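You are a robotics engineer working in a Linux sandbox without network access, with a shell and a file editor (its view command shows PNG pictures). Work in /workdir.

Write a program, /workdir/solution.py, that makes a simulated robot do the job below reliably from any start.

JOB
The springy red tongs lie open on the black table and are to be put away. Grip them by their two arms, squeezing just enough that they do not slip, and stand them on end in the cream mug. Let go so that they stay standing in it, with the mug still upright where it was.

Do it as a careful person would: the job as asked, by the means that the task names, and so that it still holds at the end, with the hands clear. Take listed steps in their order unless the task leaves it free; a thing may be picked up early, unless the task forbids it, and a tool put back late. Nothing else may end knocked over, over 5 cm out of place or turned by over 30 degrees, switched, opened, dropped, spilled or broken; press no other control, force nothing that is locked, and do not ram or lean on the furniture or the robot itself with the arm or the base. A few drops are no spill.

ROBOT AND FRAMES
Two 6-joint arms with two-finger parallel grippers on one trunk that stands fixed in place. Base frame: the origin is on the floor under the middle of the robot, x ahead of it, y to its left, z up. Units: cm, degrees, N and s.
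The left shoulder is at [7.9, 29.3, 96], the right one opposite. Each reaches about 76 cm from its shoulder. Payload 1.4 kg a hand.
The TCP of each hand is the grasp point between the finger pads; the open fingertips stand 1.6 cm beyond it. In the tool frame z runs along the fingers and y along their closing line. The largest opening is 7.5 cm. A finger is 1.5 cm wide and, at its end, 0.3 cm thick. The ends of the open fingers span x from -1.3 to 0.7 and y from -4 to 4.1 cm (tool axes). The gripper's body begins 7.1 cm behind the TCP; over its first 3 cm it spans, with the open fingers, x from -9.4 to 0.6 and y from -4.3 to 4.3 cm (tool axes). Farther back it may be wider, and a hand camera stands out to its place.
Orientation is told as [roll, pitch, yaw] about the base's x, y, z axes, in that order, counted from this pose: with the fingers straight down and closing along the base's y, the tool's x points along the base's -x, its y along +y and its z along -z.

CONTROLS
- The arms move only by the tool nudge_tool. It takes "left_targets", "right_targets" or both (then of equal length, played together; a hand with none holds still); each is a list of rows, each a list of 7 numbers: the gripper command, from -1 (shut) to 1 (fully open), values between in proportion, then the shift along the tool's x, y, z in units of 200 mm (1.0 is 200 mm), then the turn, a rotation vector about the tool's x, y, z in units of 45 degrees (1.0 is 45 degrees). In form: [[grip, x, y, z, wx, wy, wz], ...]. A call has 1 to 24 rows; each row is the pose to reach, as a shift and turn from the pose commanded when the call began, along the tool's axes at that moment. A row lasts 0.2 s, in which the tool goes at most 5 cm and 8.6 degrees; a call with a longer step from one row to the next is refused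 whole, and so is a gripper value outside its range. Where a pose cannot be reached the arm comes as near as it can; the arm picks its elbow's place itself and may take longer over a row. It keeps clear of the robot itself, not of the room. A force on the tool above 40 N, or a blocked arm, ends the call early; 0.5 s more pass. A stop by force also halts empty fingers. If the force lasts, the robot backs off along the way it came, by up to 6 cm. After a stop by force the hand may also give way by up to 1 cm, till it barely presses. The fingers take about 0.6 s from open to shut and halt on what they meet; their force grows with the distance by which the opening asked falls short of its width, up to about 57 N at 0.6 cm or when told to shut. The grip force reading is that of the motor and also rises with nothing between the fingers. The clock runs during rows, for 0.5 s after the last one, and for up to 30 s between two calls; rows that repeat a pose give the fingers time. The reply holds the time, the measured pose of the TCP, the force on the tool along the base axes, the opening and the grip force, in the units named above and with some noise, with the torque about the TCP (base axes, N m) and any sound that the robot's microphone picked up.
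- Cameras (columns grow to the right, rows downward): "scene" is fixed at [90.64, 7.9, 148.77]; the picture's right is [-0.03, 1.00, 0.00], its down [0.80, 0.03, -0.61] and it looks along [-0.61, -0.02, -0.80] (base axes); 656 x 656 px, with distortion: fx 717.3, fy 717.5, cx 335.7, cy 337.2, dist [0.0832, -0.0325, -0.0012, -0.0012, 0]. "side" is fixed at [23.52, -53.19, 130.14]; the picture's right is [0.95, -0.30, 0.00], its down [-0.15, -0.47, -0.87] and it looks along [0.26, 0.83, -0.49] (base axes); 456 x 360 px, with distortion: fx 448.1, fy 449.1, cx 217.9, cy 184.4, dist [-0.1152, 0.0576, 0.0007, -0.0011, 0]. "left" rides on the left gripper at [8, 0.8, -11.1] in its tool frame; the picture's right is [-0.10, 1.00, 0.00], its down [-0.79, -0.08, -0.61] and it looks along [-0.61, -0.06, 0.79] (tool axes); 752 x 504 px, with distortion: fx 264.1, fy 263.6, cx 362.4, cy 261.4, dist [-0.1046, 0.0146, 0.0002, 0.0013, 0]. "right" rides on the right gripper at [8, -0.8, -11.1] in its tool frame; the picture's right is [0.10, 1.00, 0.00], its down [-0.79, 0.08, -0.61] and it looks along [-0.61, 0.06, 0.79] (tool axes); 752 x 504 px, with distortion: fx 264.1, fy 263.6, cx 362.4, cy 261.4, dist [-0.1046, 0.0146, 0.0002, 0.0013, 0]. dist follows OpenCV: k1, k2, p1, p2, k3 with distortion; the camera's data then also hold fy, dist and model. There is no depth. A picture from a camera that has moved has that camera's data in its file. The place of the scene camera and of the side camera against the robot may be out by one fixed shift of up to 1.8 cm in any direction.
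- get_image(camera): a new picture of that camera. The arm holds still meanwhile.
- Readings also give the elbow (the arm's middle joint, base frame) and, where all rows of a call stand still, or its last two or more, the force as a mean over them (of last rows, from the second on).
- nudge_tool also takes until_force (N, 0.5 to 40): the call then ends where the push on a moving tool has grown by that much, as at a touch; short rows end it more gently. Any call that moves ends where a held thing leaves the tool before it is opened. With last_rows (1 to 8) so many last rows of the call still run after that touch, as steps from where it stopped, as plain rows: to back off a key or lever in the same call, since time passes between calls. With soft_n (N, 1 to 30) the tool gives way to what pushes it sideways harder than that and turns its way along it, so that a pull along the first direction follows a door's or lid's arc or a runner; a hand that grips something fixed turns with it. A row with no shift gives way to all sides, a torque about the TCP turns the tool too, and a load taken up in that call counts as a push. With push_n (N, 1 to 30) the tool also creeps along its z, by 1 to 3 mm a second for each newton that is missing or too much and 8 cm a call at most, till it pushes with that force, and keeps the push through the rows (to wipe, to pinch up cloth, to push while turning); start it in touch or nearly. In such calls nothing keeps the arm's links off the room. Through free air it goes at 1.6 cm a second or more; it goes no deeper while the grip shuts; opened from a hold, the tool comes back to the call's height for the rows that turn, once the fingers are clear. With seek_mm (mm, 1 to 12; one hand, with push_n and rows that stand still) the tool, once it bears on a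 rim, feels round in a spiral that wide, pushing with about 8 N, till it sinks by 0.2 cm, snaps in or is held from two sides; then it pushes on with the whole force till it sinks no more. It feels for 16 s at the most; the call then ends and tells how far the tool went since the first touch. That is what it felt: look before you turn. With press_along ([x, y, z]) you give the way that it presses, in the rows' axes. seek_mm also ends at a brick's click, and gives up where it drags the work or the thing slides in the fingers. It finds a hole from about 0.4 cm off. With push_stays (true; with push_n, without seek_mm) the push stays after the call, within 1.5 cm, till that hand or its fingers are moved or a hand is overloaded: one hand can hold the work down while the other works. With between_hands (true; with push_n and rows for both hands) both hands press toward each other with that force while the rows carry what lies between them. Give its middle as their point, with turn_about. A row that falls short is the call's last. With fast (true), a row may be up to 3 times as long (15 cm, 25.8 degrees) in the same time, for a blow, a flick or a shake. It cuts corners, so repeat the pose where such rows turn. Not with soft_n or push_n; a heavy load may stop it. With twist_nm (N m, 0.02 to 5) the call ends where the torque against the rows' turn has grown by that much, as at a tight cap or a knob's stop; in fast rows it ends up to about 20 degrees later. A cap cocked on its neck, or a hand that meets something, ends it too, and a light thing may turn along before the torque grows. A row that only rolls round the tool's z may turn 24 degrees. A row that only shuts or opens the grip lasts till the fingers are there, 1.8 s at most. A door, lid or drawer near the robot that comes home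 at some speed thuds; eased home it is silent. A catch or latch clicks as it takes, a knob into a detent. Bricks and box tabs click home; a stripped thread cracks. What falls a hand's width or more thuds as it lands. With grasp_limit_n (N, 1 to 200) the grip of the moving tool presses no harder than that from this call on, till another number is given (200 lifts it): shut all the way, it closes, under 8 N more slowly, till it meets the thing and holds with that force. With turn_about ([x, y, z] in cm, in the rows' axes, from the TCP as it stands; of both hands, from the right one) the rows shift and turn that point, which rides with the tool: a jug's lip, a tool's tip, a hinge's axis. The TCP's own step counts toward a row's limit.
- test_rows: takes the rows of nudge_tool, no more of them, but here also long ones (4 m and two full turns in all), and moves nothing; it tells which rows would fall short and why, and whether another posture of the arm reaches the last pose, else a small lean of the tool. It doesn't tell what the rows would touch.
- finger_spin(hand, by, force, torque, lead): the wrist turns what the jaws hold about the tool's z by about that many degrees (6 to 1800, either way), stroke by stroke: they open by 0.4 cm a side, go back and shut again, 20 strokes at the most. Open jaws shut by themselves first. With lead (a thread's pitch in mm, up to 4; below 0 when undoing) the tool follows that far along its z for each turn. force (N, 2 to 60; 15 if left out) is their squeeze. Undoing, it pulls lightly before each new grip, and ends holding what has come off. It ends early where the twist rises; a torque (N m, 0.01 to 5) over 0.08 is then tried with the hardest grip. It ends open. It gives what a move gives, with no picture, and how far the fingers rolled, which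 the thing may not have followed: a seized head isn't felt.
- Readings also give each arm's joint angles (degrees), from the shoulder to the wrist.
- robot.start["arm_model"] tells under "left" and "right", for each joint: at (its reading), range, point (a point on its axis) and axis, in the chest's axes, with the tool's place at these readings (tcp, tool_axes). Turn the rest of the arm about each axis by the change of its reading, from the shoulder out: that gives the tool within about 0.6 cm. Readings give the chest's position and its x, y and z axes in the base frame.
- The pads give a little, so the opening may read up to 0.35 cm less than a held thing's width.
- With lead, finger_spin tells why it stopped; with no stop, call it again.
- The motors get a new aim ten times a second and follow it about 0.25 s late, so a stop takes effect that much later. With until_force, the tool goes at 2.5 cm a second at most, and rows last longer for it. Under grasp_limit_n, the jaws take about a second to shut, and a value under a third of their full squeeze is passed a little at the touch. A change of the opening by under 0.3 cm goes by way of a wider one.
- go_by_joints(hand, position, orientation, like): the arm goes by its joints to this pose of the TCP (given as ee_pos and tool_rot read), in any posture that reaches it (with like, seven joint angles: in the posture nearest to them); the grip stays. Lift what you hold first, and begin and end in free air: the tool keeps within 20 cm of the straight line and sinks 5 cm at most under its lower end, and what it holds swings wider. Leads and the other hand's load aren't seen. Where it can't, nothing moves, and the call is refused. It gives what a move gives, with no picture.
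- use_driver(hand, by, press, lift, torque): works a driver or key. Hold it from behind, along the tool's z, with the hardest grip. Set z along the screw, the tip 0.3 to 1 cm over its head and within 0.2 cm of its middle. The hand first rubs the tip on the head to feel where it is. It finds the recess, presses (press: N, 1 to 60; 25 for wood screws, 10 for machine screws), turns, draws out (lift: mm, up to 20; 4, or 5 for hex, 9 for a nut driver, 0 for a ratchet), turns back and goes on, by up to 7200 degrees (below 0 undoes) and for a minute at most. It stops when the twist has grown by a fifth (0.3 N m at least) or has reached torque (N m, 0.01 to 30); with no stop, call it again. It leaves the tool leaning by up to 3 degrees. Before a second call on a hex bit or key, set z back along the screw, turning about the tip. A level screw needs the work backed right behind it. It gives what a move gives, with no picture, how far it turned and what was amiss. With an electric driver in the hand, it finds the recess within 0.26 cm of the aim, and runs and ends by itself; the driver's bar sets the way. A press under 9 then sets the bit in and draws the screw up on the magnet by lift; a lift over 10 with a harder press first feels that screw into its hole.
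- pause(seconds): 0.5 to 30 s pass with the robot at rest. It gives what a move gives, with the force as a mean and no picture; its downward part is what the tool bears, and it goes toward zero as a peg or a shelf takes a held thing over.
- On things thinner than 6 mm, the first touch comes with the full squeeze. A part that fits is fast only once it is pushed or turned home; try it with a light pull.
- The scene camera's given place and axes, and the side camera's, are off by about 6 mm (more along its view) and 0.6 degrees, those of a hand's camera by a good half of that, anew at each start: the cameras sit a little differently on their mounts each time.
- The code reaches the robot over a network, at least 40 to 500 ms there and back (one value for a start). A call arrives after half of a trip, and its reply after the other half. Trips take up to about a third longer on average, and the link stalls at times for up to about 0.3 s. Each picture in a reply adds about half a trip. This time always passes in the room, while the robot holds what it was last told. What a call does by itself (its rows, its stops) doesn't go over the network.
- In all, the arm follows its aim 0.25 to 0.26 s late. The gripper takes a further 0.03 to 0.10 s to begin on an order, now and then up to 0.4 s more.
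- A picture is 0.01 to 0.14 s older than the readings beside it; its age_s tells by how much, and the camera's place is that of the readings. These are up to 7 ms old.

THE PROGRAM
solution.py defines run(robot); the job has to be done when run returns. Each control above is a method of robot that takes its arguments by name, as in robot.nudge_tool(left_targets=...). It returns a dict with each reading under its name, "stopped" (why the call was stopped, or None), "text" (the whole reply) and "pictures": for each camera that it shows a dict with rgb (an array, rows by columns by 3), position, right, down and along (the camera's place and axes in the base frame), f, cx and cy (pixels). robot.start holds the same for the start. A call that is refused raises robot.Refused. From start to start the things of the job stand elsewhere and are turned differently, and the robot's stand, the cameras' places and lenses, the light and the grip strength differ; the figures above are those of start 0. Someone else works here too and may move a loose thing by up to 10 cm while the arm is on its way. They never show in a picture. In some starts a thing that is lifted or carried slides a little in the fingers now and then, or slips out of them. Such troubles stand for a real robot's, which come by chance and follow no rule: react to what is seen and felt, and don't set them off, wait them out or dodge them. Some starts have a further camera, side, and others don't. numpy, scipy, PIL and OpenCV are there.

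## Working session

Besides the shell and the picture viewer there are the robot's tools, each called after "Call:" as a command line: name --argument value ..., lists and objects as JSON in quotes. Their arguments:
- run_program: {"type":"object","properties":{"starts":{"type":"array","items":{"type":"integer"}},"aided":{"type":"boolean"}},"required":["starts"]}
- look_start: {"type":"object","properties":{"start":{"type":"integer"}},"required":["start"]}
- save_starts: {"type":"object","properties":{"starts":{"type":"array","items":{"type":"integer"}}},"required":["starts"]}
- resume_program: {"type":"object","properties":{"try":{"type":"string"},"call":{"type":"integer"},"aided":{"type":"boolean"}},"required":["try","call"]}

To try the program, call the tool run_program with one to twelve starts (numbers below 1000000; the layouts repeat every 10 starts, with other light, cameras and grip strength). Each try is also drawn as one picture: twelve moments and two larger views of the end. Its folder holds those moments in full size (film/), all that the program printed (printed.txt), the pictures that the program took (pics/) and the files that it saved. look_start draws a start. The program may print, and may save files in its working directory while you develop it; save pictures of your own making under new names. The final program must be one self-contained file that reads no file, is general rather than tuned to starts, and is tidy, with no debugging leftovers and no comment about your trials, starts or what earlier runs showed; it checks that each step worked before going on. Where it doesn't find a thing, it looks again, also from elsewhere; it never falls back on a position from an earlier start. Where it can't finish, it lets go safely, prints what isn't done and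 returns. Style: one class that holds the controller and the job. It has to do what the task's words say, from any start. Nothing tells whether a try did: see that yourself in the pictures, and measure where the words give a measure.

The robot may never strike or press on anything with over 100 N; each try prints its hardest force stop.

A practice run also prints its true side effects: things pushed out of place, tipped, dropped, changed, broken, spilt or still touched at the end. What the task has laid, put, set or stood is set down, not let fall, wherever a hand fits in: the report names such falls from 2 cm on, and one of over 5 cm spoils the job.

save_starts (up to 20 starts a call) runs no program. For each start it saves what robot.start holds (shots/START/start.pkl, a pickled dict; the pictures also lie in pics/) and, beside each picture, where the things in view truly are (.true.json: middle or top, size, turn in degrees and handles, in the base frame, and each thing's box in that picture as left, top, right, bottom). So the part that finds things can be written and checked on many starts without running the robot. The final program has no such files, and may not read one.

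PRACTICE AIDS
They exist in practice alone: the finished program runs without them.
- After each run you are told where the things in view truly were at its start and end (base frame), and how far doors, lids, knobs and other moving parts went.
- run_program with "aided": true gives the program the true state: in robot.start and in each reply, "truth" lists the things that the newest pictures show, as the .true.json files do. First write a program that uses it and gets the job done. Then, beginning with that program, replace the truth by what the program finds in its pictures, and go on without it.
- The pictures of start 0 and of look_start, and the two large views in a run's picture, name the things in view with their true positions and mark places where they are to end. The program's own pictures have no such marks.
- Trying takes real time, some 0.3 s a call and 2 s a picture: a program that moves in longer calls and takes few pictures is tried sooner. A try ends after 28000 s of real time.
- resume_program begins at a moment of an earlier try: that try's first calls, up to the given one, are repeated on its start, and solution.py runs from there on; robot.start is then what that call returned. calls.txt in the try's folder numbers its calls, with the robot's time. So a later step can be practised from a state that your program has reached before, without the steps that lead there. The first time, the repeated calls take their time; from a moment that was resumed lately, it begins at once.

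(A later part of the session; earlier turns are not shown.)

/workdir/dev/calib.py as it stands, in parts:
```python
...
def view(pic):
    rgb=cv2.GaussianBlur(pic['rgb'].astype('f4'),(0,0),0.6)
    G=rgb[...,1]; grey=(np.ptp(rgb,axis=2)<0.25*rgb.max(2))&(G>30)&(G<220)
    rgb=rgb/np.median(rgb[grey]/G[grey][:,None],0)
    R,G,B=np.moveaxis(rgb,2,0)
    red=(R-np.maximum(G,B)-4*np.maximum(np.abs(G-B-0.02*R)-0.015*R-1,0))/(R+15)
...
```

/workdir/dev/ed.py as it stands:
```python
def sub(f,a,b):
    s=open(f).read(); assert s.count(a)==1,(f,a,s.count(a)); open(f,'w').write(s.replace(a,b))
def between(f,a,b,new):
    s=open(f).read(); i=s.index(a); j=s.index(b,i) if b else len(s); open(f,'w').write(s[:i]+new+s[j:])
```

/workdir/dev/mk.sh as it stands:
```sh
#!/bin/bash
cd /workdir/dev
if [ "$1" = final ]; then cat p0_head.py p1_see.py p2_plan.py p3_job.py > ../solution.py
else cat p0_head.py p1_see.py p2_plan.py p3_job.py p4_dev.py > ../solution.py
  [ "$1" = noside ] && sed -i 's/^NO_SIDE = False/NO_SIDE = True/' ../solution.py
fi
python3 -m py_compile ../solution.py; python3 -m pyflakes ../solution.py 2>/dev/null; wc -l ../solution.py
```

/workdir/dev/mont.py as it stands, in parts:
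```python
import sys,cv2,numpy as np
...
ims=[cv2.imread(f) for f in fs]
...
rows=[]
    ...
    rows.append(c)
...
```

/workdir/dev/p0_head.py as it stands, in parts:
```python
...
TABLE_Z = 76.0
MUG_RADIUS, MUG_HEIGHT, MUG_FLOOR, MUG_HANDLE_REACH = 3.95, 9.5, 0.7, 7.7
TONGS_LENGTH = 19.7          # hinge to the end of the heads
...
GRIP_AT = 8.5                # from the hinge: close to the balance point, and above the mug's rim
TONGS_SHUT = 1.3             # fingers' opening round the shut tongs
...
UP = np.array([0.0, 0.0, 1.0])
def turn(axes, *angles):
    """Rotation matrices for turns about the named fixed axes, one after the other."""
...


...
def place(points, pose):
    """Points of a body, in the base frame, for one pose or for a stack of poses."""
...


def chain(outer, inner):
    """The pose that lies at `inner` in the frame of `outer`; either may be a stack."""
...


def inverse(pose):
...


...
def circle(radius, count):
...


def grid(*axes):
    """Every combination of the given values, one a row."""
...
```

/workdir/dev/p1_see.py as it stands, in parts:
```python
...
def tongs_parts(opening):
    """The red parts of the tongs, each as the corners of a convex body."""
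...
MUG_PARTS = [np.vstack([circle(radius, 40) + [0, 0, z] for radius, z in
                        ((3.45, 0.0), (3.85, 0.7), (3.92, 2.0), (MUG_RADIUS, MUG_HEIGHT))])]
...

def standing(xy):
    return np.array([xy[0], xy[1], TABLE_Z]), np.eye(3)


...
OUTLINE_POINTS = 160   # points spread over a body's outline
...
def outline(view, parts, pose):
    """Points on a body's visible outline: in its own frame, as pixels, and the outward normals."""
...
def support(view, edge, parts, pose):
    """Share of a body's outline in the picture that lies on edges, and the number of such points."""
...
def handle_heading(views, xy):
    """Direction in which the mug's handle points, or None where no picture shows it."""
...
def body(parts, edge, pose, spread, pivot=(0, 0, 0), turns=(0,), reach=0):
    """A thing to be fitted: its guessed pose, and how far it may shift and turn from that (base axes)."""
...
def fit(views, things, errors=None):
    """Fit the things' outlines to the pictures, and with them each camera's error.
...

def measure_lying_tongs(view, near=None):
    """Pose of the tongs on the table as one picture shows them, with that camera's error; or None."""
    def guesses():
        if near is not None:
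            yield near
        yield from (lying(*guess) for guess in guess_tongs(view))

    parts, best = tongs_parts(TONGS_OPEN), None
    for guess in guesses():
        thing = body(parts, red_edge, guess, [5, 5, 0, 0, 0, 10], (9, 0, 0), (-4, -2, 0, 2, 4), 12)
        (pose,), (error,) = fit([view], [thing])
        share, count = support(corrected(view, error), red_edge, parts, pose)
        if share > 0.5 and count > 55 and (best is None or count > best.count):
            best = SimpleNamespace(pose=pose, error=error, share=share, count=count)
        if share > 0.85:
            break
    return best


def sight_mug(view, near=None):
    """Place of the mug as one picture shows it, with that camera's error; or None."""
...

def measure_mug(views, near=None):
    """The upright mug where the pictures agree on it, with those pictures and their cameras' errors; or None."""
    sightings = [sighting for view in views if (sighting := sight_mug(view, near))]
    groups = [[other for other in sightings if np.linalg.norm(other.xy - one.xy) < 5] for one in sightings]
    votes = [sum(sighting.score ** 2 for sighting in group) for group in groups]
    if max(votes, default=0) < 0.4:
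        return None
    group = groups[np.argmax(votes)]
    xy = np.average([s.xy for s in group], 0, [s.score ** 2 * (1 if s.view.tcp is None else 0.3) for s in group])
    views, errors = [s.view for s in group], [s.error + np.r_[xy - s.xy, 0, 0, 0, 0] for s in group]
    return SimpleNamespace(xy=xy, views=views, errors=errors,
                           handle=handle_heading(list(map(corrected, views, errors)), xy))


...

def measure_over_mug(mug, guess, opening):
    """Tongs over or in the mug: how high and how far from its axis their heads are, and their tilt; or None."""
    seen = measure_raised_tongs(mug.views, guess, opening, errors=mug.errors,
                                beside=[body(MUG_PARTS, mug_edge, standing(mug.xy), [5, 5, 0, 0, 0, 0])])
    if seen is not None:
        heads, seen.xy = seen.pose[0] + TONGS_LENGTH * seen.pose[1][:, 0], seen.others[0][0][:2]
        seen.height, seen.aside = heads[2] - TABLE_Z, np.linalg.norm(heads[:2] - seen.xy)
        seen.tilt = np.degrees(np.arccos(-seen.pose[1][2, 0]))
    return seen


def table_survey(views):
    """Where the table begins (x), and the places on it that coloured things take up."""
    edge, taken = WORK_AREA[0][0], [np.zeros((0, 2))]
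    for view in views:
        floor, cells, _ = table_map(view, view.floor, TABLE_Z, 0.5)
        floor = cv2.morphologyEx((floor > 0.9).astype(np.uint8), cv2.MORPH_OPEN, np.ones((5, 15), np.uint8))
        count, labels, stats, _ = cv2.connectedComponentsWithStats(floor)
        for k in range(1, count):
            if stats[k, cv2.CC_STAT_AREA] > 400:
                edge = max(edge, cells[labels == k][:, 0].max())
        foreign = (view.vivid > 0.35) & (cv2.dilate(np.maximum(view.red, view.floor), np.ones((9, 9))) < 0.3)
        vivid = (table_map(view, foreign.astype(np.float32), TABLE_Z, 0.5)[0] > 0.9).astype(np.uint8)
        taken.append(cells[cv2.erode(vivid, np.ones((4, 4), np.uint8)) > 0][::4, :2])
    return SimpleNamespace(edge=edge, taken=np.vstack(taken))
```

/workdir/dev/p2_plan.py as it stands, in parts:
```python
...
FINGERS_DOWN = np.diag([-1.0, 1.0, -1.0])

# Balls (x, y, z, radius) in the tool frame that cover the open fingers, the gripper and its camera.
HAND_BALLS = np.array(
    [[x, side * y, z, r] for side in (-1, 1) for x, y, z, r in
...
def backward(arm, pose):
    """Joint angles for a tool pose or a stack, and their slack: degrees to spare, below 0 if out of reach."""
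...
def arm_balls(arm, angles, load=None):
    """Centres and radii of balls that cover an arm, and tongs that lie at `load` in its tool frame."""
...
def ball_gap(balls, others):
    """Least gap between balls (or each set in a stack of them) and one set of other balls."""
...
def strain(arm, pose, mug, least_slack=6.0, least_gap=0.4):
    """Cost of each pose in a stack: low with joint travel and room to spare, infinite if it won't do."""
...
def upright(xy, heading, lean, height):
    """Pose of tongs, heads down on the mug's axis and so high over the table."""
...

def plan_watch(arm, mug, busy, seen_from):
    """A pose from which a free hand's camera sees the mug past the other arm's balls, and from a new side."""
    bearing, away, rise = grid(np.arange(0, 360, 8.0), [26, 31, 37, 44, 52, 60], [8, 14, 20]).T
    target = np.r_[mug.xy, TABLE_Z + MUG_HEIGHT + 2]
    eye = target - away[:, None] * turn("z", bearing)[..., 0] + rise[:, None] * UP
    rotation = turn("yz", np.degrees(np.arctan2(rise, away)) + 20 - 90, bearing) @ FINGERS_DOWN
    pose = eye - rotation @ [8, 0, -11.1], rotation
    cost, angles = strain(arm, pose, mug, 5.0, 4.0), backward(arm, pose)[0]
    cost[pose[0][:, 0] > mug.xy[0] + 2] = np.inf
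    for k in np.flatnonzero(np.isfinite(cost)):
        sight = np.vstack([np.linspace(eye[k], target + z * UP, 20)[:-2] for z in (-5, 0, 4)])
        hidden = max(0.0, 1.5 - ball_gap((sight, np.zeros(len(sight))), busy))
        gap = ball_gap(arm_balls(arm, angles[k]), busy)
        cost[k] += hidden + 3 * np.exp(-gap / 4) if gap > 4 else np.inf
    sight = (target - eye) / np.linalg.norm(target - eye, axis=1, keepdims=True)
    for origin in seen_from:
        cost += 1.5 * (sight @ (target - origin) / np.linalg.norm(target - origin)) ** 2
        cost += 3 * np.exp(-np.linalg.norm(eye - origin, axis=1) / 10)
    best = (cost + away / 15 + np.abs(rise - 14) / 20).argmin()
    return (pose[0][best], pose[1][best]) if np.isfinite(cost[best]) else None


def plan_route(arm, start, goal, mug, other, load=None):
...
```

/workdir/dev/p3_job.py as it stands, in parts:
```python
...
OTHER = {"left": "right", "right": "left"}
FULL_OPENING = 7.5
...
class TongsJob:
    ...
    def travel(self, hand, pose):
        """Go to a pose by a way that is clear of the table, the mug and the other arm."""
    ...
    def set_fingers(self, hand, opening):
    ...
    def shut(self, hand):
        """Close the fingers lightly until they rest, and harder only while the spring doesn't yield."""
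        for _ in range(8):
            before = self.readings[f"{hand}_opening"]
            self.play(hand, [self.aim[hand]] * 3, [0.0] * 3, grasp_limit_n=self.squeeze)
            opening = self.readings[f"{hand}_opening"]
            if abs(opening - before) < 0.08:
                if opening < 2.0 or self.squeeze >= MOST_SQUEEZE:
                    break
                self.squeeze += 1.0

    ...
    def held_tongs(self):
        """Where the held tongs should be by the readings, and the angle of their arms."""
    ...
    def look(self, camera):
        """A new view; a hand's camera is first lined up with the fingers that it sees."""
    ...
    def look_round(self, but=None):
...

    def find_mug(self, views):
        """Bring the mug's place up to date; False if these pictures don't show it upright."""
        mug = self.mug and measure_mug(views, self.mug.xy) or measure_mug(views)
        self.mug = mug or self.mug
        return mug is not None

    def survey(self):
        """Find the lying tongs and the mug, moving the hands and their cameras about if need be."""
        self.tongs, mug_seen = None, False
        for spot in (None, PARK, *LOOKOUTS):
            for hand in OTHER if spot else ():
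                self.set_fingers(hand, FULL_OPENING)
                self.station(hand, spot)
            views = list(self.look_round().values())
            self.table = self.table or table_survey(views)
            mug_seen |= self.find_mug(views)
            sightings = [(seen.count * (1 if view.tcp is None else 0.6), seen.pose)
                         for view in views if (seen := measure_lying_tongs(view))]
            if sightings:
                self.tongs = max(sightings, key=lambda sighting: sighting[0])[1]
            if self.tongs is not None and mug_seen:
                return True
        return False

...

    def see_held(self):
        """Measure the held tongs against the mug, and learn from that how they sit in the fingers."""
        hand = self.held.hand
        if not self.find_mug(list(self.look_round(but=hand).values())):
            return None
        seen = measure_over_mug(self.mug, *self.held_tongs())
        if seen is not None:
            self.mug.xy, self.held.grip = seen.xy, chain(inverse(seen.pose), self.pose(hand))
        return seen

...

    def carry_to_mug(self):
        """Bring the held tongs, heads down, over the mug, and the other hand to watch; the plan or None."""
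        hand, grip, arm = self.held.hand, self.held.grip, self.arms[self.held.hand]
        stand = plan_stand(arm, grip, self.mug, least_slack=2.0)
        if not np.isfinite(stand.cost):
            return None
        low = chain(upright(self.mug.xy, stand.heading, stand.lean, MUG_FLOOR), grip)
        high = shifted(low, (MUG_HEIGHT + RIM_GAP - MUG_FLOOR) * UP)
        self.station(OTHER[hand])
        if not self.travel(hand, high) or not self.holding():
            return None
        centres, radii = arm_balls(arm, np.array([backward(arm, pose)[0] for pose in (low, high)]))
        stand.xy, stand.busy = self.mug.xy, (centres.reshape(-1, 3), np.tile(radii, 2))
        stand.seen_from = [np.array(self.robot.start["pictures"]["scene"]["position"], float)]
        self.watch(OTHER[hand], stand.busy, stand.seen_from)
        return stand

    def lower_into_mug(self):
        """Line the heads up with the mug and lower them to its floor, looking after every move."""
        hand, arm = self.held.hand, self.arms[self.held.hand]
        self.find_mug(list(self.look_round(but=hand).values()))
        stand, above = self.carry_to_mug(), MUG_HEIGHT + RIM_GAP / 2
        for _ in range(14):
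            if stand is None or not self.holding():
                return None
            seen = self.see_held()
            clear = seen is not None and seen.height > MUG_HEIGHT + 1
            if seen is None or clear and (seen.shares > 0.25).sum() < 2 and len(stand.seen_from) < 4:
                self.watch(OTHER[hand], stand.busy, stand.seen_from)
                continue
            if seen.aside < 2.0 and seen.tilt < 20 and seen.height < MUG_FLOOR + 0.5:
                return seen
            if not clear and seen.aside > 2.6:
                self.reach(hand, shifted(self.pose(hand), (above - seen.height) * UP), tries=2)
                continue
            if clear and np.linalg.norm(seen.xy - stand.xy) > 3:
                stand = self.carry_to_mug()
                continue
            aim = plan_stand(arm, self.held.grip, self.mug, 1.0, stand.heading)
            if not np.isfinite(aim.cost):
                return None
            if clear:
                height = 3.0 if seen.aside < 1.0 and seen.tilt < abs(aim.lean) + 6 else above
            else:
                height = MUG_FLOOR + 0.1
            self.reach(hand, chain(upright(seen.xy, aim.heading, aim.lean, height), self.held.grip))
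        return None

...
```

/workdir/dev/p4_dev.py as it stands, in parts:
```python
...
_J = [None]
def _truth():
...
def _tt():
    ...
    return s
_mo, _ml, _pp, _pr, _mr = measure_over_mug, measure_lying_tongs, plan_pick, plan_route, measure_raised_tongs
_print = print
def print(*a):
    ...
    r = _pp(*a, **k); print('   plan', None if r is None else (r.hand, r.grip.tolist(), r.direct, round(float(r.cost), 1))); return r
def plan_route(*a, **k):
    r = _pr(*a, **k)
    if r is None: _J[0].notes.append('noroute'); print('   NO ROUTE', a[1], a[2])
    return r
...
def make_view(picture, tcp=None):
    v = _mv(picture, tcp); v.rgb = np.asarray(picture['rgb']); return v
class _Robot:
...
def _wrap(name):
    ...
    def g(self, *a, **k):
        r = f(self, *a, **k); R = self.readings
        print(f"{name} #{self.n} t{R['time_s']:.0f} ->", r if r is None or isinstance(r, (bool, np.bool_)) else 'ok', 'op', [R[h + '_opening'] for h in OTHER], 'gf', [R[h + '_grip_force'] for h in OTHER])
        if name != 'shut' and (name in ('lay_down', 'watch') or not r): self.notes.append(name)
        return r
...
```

View /workdir/runs/011_start19/film.png

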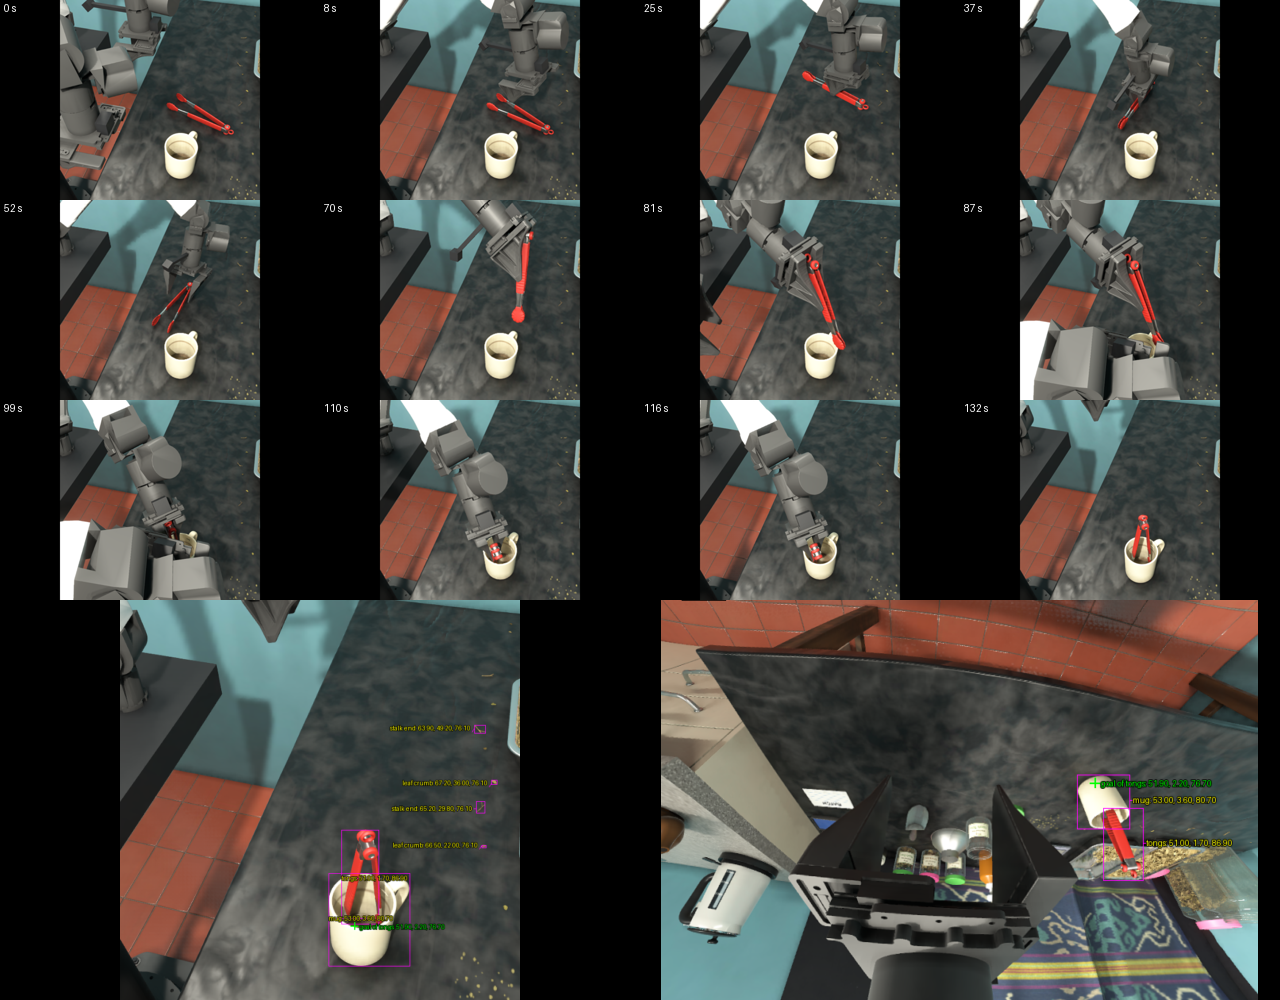

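```bash
cd /workdir/runs && for d in 007* 008* 010* 011*; do [ -f $d/log.txt ] && echo $d $(grep plan $d/log.txt | tail -1 | cut -c9-) $(grep "shut #" $d/log.txt | tail -1 | sed 's/.*op/op/') $(grep -m1 -E "over #|over:" $d/log.txt | sed 's/.*yaw//; s/z\[.*//'); done; cd ../dev; python3 mont.py a.png 4 450 $(ls ../runs/011_start25/pics/*.png | grep -E "scene|right" | sed -n 7,22p); ls ../runs/011_start25/pics/*.png | grep -E "scene|right" | sed -n 7,22p | xargs -n1 basename | tr '\n' ' '
```

```text
008_start10 ('left', [1, 10, 0], True, 1.3) op [1.28, 7.5] gf [12.5, 0.1] 47.0 tilt 92
008_start11 ('left', [1, 10, 0], True, 1.2) op [1.3, 7.48] gf [11.5, 0.1] 100.0 tilt 84
008_start12 ('left', [1, 10, 0], True, 2.7) op [1.3, 5.4] gf [9.1, 0.1] 77.0 tilt 87
008_start4 ('left', [1, 10, 0], True, 1.2) op [1.42, 7.51] gf [7.9, 0.0] 110.0 tilt 79
008_start6 ('left', [1, 15, 0], True, 1.2) op [1.32, 7.48] gf [11.3, 0.0] 110.0 tilt 79
008_start7 ('left', [1, 5, 10], True, 3.4)
008_start8 ('left', [1, 5, 5], True, 1.6) op [1.31, 7.51] gf [11.0, 0.1] 96.0 tilt 80
008_start9 ('left', [1, 15, 0], True, 1.4) op [1.28, 7.5] gf [16.1, 0.0] 104.0 tilt 79
010_start10 ('left', [1, 10, -5], True, 1.3) op [1.58, 7.5] gf [6.0, 0.1] 96.0 tilt 85
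010_start11 ('left', [1, 10, 0], True, 1.1) op [1.6, 7.48] gf [5.8, 0.0] 74.0 tilt 88
010_start13 ('left', [1, 10, 0], True, 1.6) op [1.58, 7.47] gf [6.1, 0.1] 93.0 tilt 87
010_start14 ('left', [1, 0, -20], True, 4.4) op [1.96, 7.51] gf [5.9, 0.0] 27.0 tilt 94
010_start15 ('left', [1, 0, 15], True, 3.7) op [1.49, 7.5] gf [6.7, 0.0] 69.0 tilt 84
010_start7 ('left', [1, 5, 5], True, 2.0) op [1.82, 7.51] gf [6.1, 0.1] -59.0 tilt 113
011_start16 ('left', [1, 10, 0], True, 1.3) op [1.73, 7.49] gf [5.6, 0.0] -15.0 tilt 120
011_start19 ('left', [1, 15, 0], True, 1.3) op [1.85, 7.48] gf [5.7, 0.1] -13.0 tilt 117
011_start20 ('left', [1, 10, -5], True, 1.3) op [1.6, 7.5] gf [5.9, 0.1] 95.0 tilt 85
011_start21 ('left', [1, 10, 0], True, 1.2) op [1.61, 7.48] gf [5.8, 0.1] 33.0 tilt 92
011_start22 ('right', [1, 15, 0], True, 1.6) op [7.5, 1.67] gf [0.1, 6.0] 24.0 tilt 115
011_start23 ('left', [1, 10, 0], True, 1.6) op [1.53, 7.49] gf [6.2, 0.0] 109.0 tilt 85
011_start24 ('left', [1, 0, -20], True, 5.5) op [1.74, 7.48] gf [7.0, 0.2] 101.0 tilt 81
011_start25 ('left', [1, 0, 15], True, 4.0) op [1.44, 7.51] gf [6.0, 0.0] 64.0 tilt 84
011_start26 ('left', [1, 10, 0], True, 1.3) op [1.53, 7.5] gf [5.9, 0.0] 74.0 tilt 88
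011_start27 ('left', [1, 5, 5], True, 2.0) op [1.55, 7.51] gf [6.4, 0.0] 71.0 tilt 85
011_start28 ('left', [1, 5, 5], True, 1.6) op [1.59, 7.51] gf [6.3, 0.1] 81.0 tilt 85
011_start29 ('left', [1, 15, 0], True, 1.3) op [1.66, 7.49] gf [5.5, 0.0] -11.0 tilt 114
028_scene.png 029_right.png 035_scene.png 036_right.png 038_scene.png 039_right.png 041_scene.png 042_right.png 045_scene.png 046_right.png 051_scene.png 052_right.png 055_scene.png 056_right.png 061_scene.png 062_right.png 
```

View /workdir/dev/a.png

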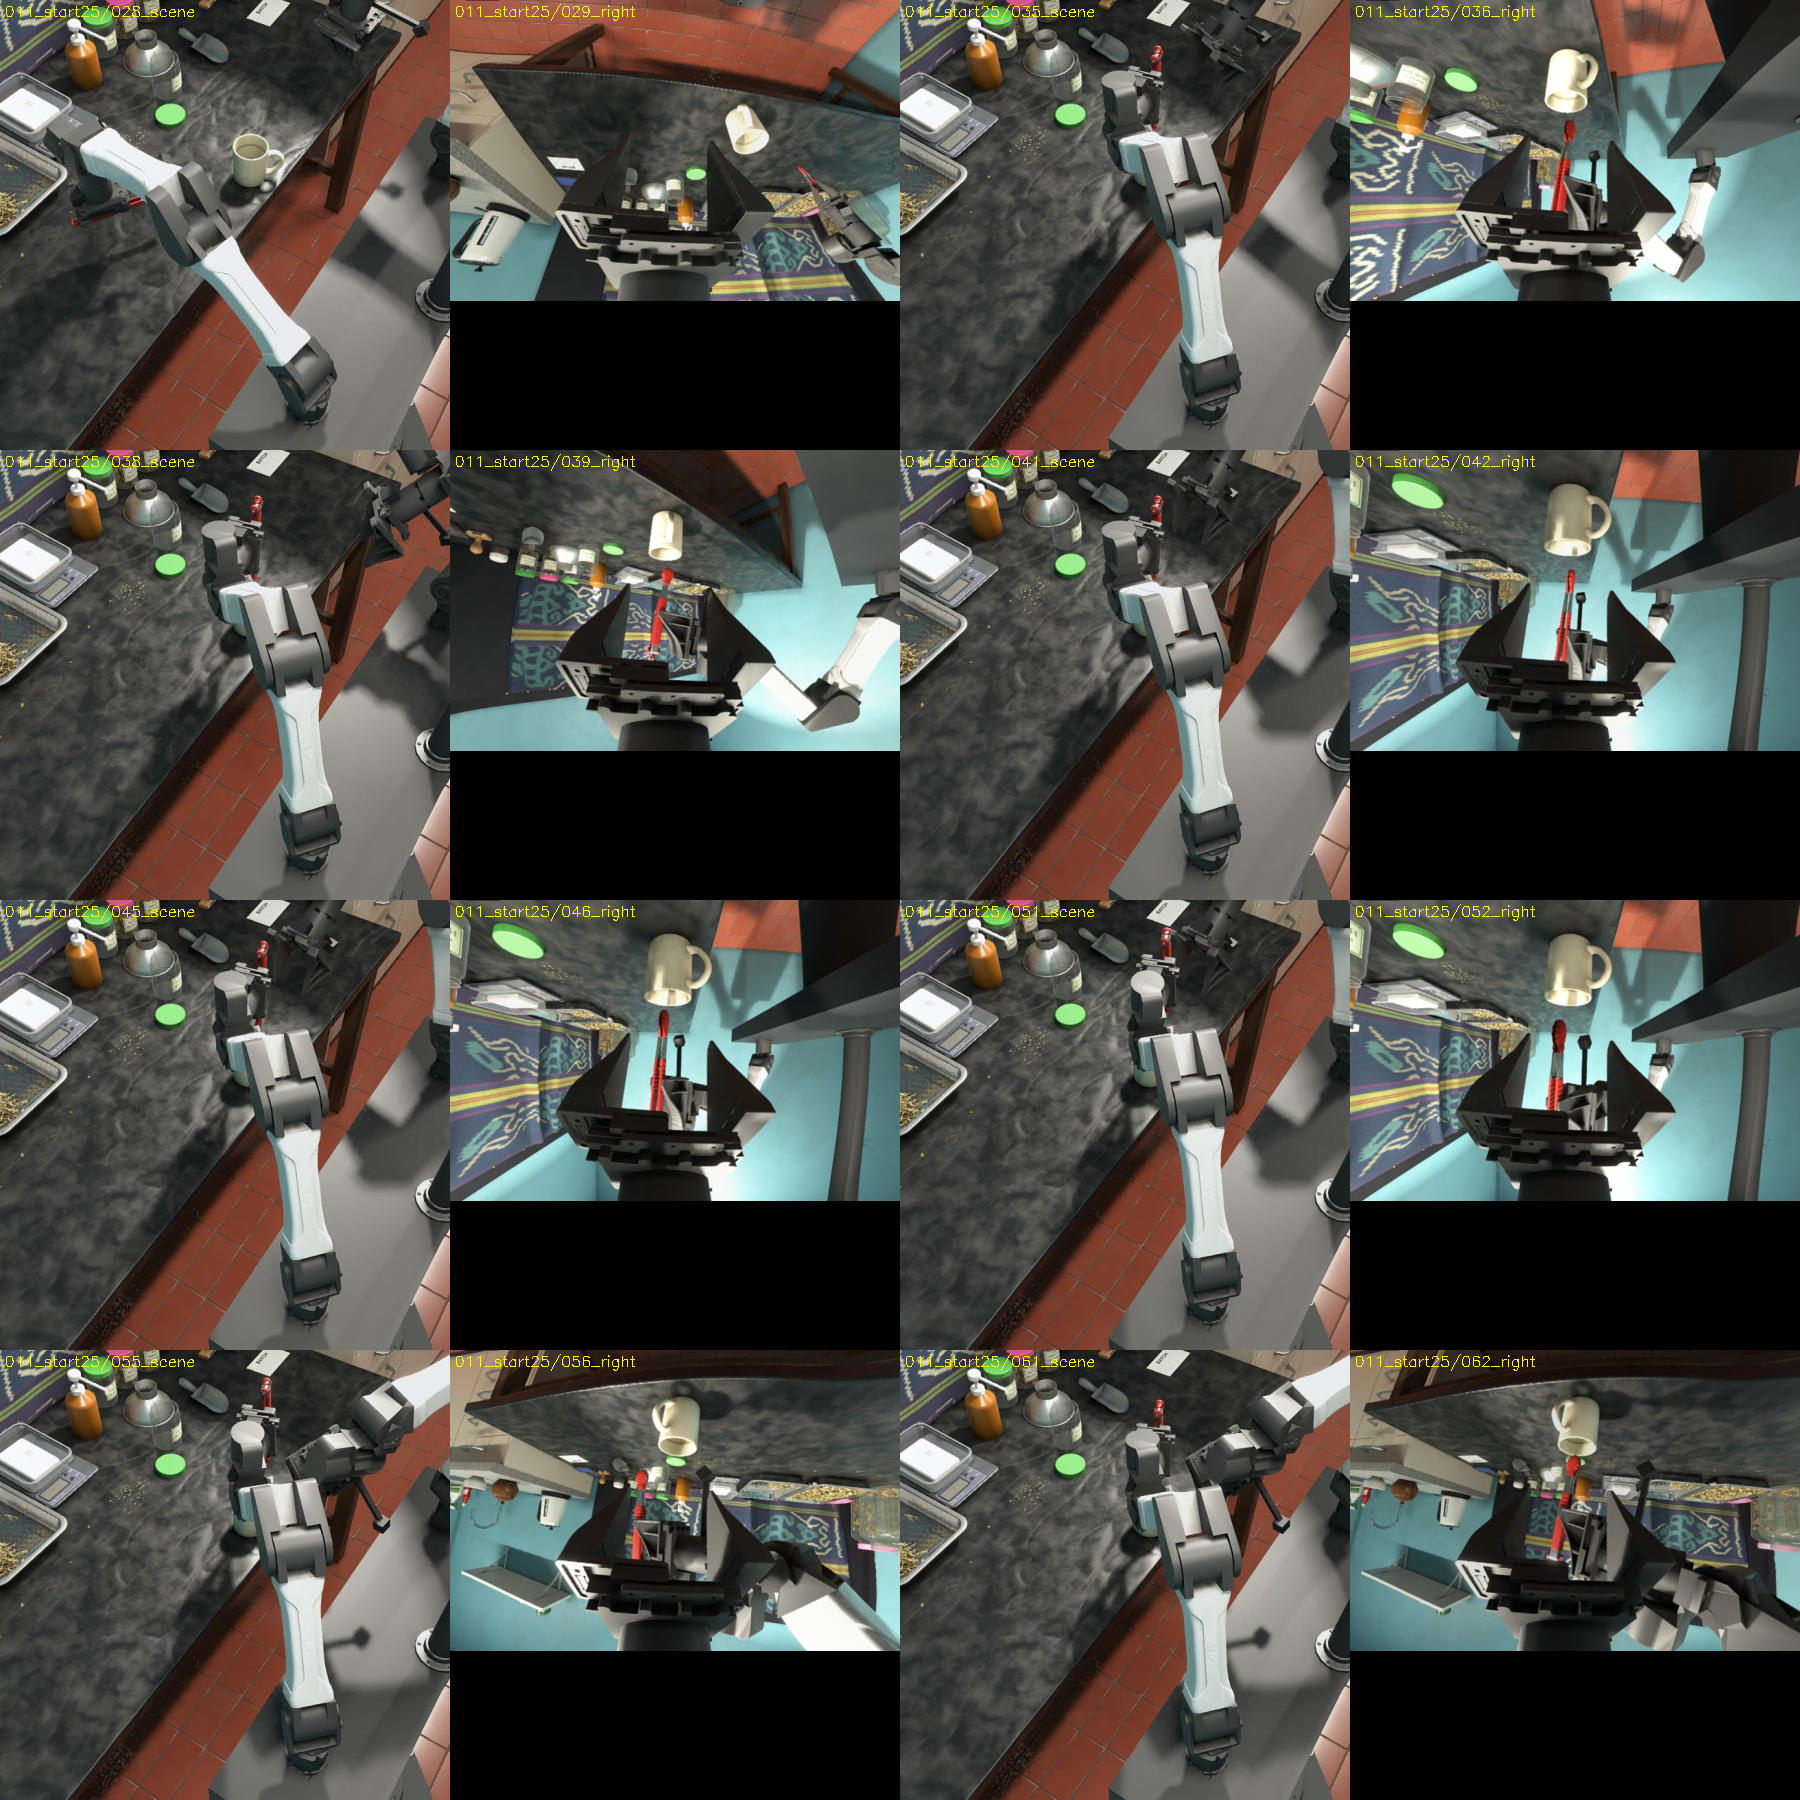

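```bash
cd /workdir/dev && cat > x.py <<'EOF'
from ed import *
f='p1_see.py'
between(f,'def measure_mug(views','def table_survey','''def measure_mug(sightings, anchor=None):
    """The upright mug where the sightings agree on it, with their views and cameras' errors; or None.

    If it is found close to the anchor it counts as standing there, and the errors take up the rest.
    """
    groups = [[other for other in sightings if np.linalg.norm(other.xy - one.xy) < 5] for one in sightings]
    votes = [sum(sighting.score ** 2 for sighting in group) for group in groups]
    if max(votes, default=0) < (0.4 if anchor is None else 0.25):
        return None
    group = groups[np.argmax(votes)]
    xy = np.average([s.xy for s in group], 0, [s.score ** 2 * (1 if s.view.tcp is None else 0.3) for s in group])
    if anchor is not None and np.linalg.norm(xy - anchor) < 3:
        xy = anchor
    views, errors = [s.view for s in group], [s.error + np.r_[xy - s.xy, 0, 0, 0, 0] for s in group]
    return SimpleNamespace(xy=xy, views=views, errors=errors,
                           handle=handle_heading(list(map(corrected, views, errors)), xy))


def measure_over_mug(mug, guess, opening, doubt=1.0):
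    """Tongs over or in the mug, which may have swung in the fingers from the guess; None if they aren't seen.

    The mug is fitted in the same pictures, so that the cameras' errors cancel between the two.
    """
    parts, best = tongs_parts(opening), None
    fixed = body(MUG_PARTS, mug_edge, standing(mug.xy), np.zeros(6))
    for swing in (0, 14, -14, 28, -28, 42):
        twist = turn("y", swing)
        start = chain(guess, ([GRIP_AT, 0, 0] - GRIP_AT * twist[:, 0], twist))
        spread = (1.0 if swing else doubt) * np.array([1.2, 1.2, 1, 6, 6, 4])
        tongs = body(parts, red_edge, start, spread, (GRIP_AT, 0, 0), (-8, -4, 0, 4, 8), 36)
        (pose, _), errors = fit(mug.views, [tongs, fixed], mug.errors)
        shares = np.array([support(camera, red_edge, parts, pose)[1] / OUTLINE_POINTS
                           for camera in map(corrected, mug.views, errors)])
        if best is None or shares.sum() > 1.15 * best.shares.sum():
            best = SimpleNamespace(pose=pose, errors=errors, shares=shares)
        if (shares > 0.45).sum() >= min(2, len(shares)):
            break
    if best.shares.max() < 0.2 or best.shares.sum() < 0.3:
        return None
    heads = best.pose[0] + TONGS_LENGTH * best.pose[1][:, 0]
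    best.height, best.aside = heads[2] - TABLE_Z, np.linalg.norm(heads[:2] - mug.xy)
    best.tilt = np.degrees(np.arccos(-best.pose[1][2, 0]))
    sights = bearings([view.origin for view in mug.views], mug.xy) * np.sqrt(best.shares)[:, None]
    best.two_sided = np.linalg.eigvalsh(sights.T @ sights)[0] > 0.08
    return best


''')
sub(f,'''def standing(xy):''','''def bearings(origins, xy):
    """Level unit vectors from each origin towards a place."""
    towards = xy - np.reshape(origins, (-1, 3))[:, :2]
    return towards / np.linalg.norm(towards, axis=1, keepdims=True)


def standing(xy):''')
f='p2_plan.py'
between(f,'def plan_watch(','def plan_route','''def plan_watch(arm, mug, busy, seen_from):
    """A pose from which a free hand's camera sees the mug past the other arm's balls, and from a new side."""
    bearing, away, high = grid(np.arange(0, 360, 8.0), [30, 35, 41, 48, 58], [19, 25, 31]).T
    foot = standing(mug.xy)[0]
    eye = foot - away[:, None] * turn("z", bearing)[..., 0] + high[:, None] * UP
    dip = np.degrees(np.arctan2(high, away - MUG_RADIUS)) - 2
    rotation = turn("yz", dip - 90, bearing) @ FINGERS_DOWN
    pose = eye - rotation @ HAND_CAMERA, rotation
    cost, angles = strain(arm, pose, mug, 5.0, 4.0), backward(arm, pose)[0]
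    cost[pose[0][:, 0] > mug.xy[0] + 2] = np.inf
    for k in np.flatnonzero(np.isfinite(cost)):
        sight = np.vstack([np.linspace(eye[k], foot + z * UP, 20)[:-2] for z in (6, 11, 16)])
        hidden = max(0.0, 1.5 - ball_gap((sight, np.zeros(len(sight))), busy))
        gap = ball_gap(arm_balls(arm, angles[k]), busy)
        cost[k] += hidden + 3 * np.exp(-gap / 4) if gap > 4 else np.inf
    cost += 1.5 * ((bearings(eye, mug.xy) @ bearings(seen_from, mug.xy).T) ** 2).sum(1)
    cost += 3 * np.exp(-np.linalg.norm(eye[:, None] - seen_from, axis=-1) / 10).sum(1)
    best = (cost + away / 15 + np.abs(high - 25) / 20).argmin()
    return (pose[0][best], pose[1][best]) if np.isfinite(cost[best]) else None


''')
sub(f,'''
# Balls (x, y, z, radius)''','''HAND_CAMERA = np.array([8, 0, -11.1])

# Balls (x, y, z, radius)''')
f='p3_job.py'
between(f,'    def find_mug(self, views):','    def survey','''    def sight_mugs(self, views):
        near = self.mug and self.mug.xy
        return [sighting for view in views if (sighting := sight_mug(view, near))]

    def find_mug(self, views):
        """Bring the mug's place up to date; False if these pictures don't show it upright."""
        mug = (measure_mug(self.sight_mugs(views))
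               or measure_mug([sighting for view in views if (sighting := sight_mug(view))]))
        self.mug = mug or self.mug
        return mug is not None

''')
sub(f,'''        """Close the fingers lightly until they rest, and harder only while the spring doesn't yield."""
        for _ in range(8):''','''        """Close the fingers lightly, and harder by small steps only until the arms lie flat on the pads."""
        for _ in range(12):''')
sub(f,'if opening < 2.0 or self.squeeze','if opening < TONGS_SHUT + 0.1 or self.squeeze')
between(f,'    def see_held(self):','    def carry_to_mug','''    def see_held(self, stand):
        """Measure the held tongs against the mug, and learn from that how they sit in the fingers.

        The free hand takes its camera to further sides until the pictures together fix their place.
        """
        hand, free = self.held.hand, OTHER[self.held.hand]
        views, seen = list(self.look_round(but=hand).values()), None
        sightings = self.sight_mugs(views)
        for looks_left in (2, 1, 0):
            mug = measure_mug(sightings, self.mug.xy)
            if mug is not None:
                self.mug, seen = mug, measure_over_mug(mug, *self.held_tongs(), 0.3 if stand.fixed else 1.0) or seen
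            if seen is not None and (stand.fixed or seen.two_sided) or not looks_left:
                break
            self.watch(free, stand, [view.origin for view in views if view.tcp is not None]
                       + [s.view.origin for s in sightings if s.view.tcp is None])
            views.append(self.look(free))
            sightings += self.sight_mugs(views[-1:])
        if seen is not None:
            stand.fixed, self.held.grip = True, chain(inverse(seen.pose), self.pose(hand))
        return seen

    def watch(self, hand, stand, seen_from):
        """Bring this hand's camera to where it sees the mug from another side than these."""
        pose = plan_watch(self.arms[hand], self.mug, stand.busy, np.reshape(seen_from, (-1, 3)))
        if pose is not None:
            self.set_fingers(hand, FULL_OPENING)
            self.travel(hand, pose)

''')
sub(f,'''        stand.seen_from = [np.array(self.robot.start["pictures"]["scene"]["position"], float)]
        self.watch(OTHER[hand], stand.busy, stand.seen_from)
''','''        stand.fixed = False
        self.watch(OTHER[hand], stand, [self.robot.start["pictures"]["scene"]["position"]])
''')
between(f,'            seen = self.see_held()','            if seen.aside < 2.0','''            seen = self.see_held(stand)
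            if seen is None:
                return None
            clear = seen.height > MUG_HEIGHT + 1
''')
sub(f,'np.linalg.norm(seen.xy - stand.xy) > 3','np.linalg.norm(self.mug.xy - stand.xy) > 3')
sub(f,'upright(seen.xy, aim.heading','upright(self.mug.xy, aim.heading')
f='p4_dev.py'
sub(f,'_mo, _ml, _pp, _pr, _mr = measure_over_mug, measure_lying_tongs, plan_pick, plan_route, measure_raised_tongs','import pickle as _pickle\n_mo, _ml, _pp, _pr = measure_over_mug, measure_lying_tongs, plan_pick, plan_route')
between(f,'def measure_over_mug','def measure_lying_tongs','''def measure_over_mug(mug, guess, opening, doubt=1.0):
    r = _mo(mug, guess, opening, doubt)
    _pickle.dump(dict(pics=[(v.pic, v.tcp, v.origin) for v in mug.views], xy=mug.xy, errors=mug.errors, guess=guess, opening=opening, doubt=doubt, truth=_truth()), open(f'over_{_J[0].n:03d}.pkl', 'wb'))
    if r is None: _J[0].notes.append('unseen'); print(f'   over #{_J[0].n}: none', len(mug.views), _tt())
    else:
        h = place(np.array([[7.1, 0, 0]]), r.pose)[0]; t, m = _truth(); e = ''
        if t and m:
            y = np.radians(m['yaw']); mc = np.array(m['centre'][:2]) - 1.85 * np.array([np.cos(y), np.sin(y)])
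            d = np.array(t['handles'][0]) - np.r_[mc - mug.xy, 0] - h; d = d @ r.pose[1]
            side = 0.58 + 7.1 * np.tan(np.radians(opening)); d[1] = np.sign(d[1]) * (abs(d[1]) - side); e = f'ERR {d}'
            if np.linalg.norm(d) > 1: _J[0].notes.append(f'err{np.linalg.norm(d):.1f}')
        print(f'   over #{_J[0].n}: sh {r.shares} two {int(r.two_sided)} ht {r.height:.2f} aside {r.aside:.2f} tilt {r.tilt:.1f} {e}', _tt())
    ims = []
    for cam in map(corrected, mug.views, r.errors if r else mug.errors):
        xy = np.vstack([outline(cam, p, pose)[1] for p, pose in [(tongs_parts(opening), r.pose if r else guess), (MUG_PARTS, standing(mug.xy))]])
        c = (xy.max(0) + xy.min(0)) / 2; sc = 300 * 0.8 / np.ptp(xy, axis=0).max()
        im = cv2.warpAffine(cam.rgb[:, :, ::-1].copy(), np.array([[sc, 0, 150 - sc * c[0]], [0, sc, 150 - sc * c[1]]]), (300, 300), flags=cv2.INTER_CUBIC)
        for p in (xy - c) * sc + 150: cv2.circle(im, tuple(int(v) for v in p.round()), 0, (0, 255, 0) if r else (255, 255, 0), -1)
        ims.append(im)
    cv2.imwrite(f'over_{_J[0].n:03d}.png', np.hstack(ims[:4]))
    return r
''')
sub(f,"v.rgb = np.asarray(picture['rgb']); return v","v.rgb = np.asarray(picture['rgb']); v.pic = dict(picture); return v")
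sub(f,"if name != 'shut' and (name in ('lay_down', 'watch') or not r): self.notes.append(name)","""if name == 'shut': self.notes.append(f"{self.squeeze:.0f}:{R[a[0] + '_opening']}/{R[a[0] + '_grip_force']}N")
        elif name in ('lay_down', 'watch') or not r: self.notes.append(name)""")
EOF
python3 x.py && ./mk.sh noside; df -h /workdir | tail -1
```

```text
1259 ../solution.py
/dev/vda        252G  2.3G   79G   3% /
```

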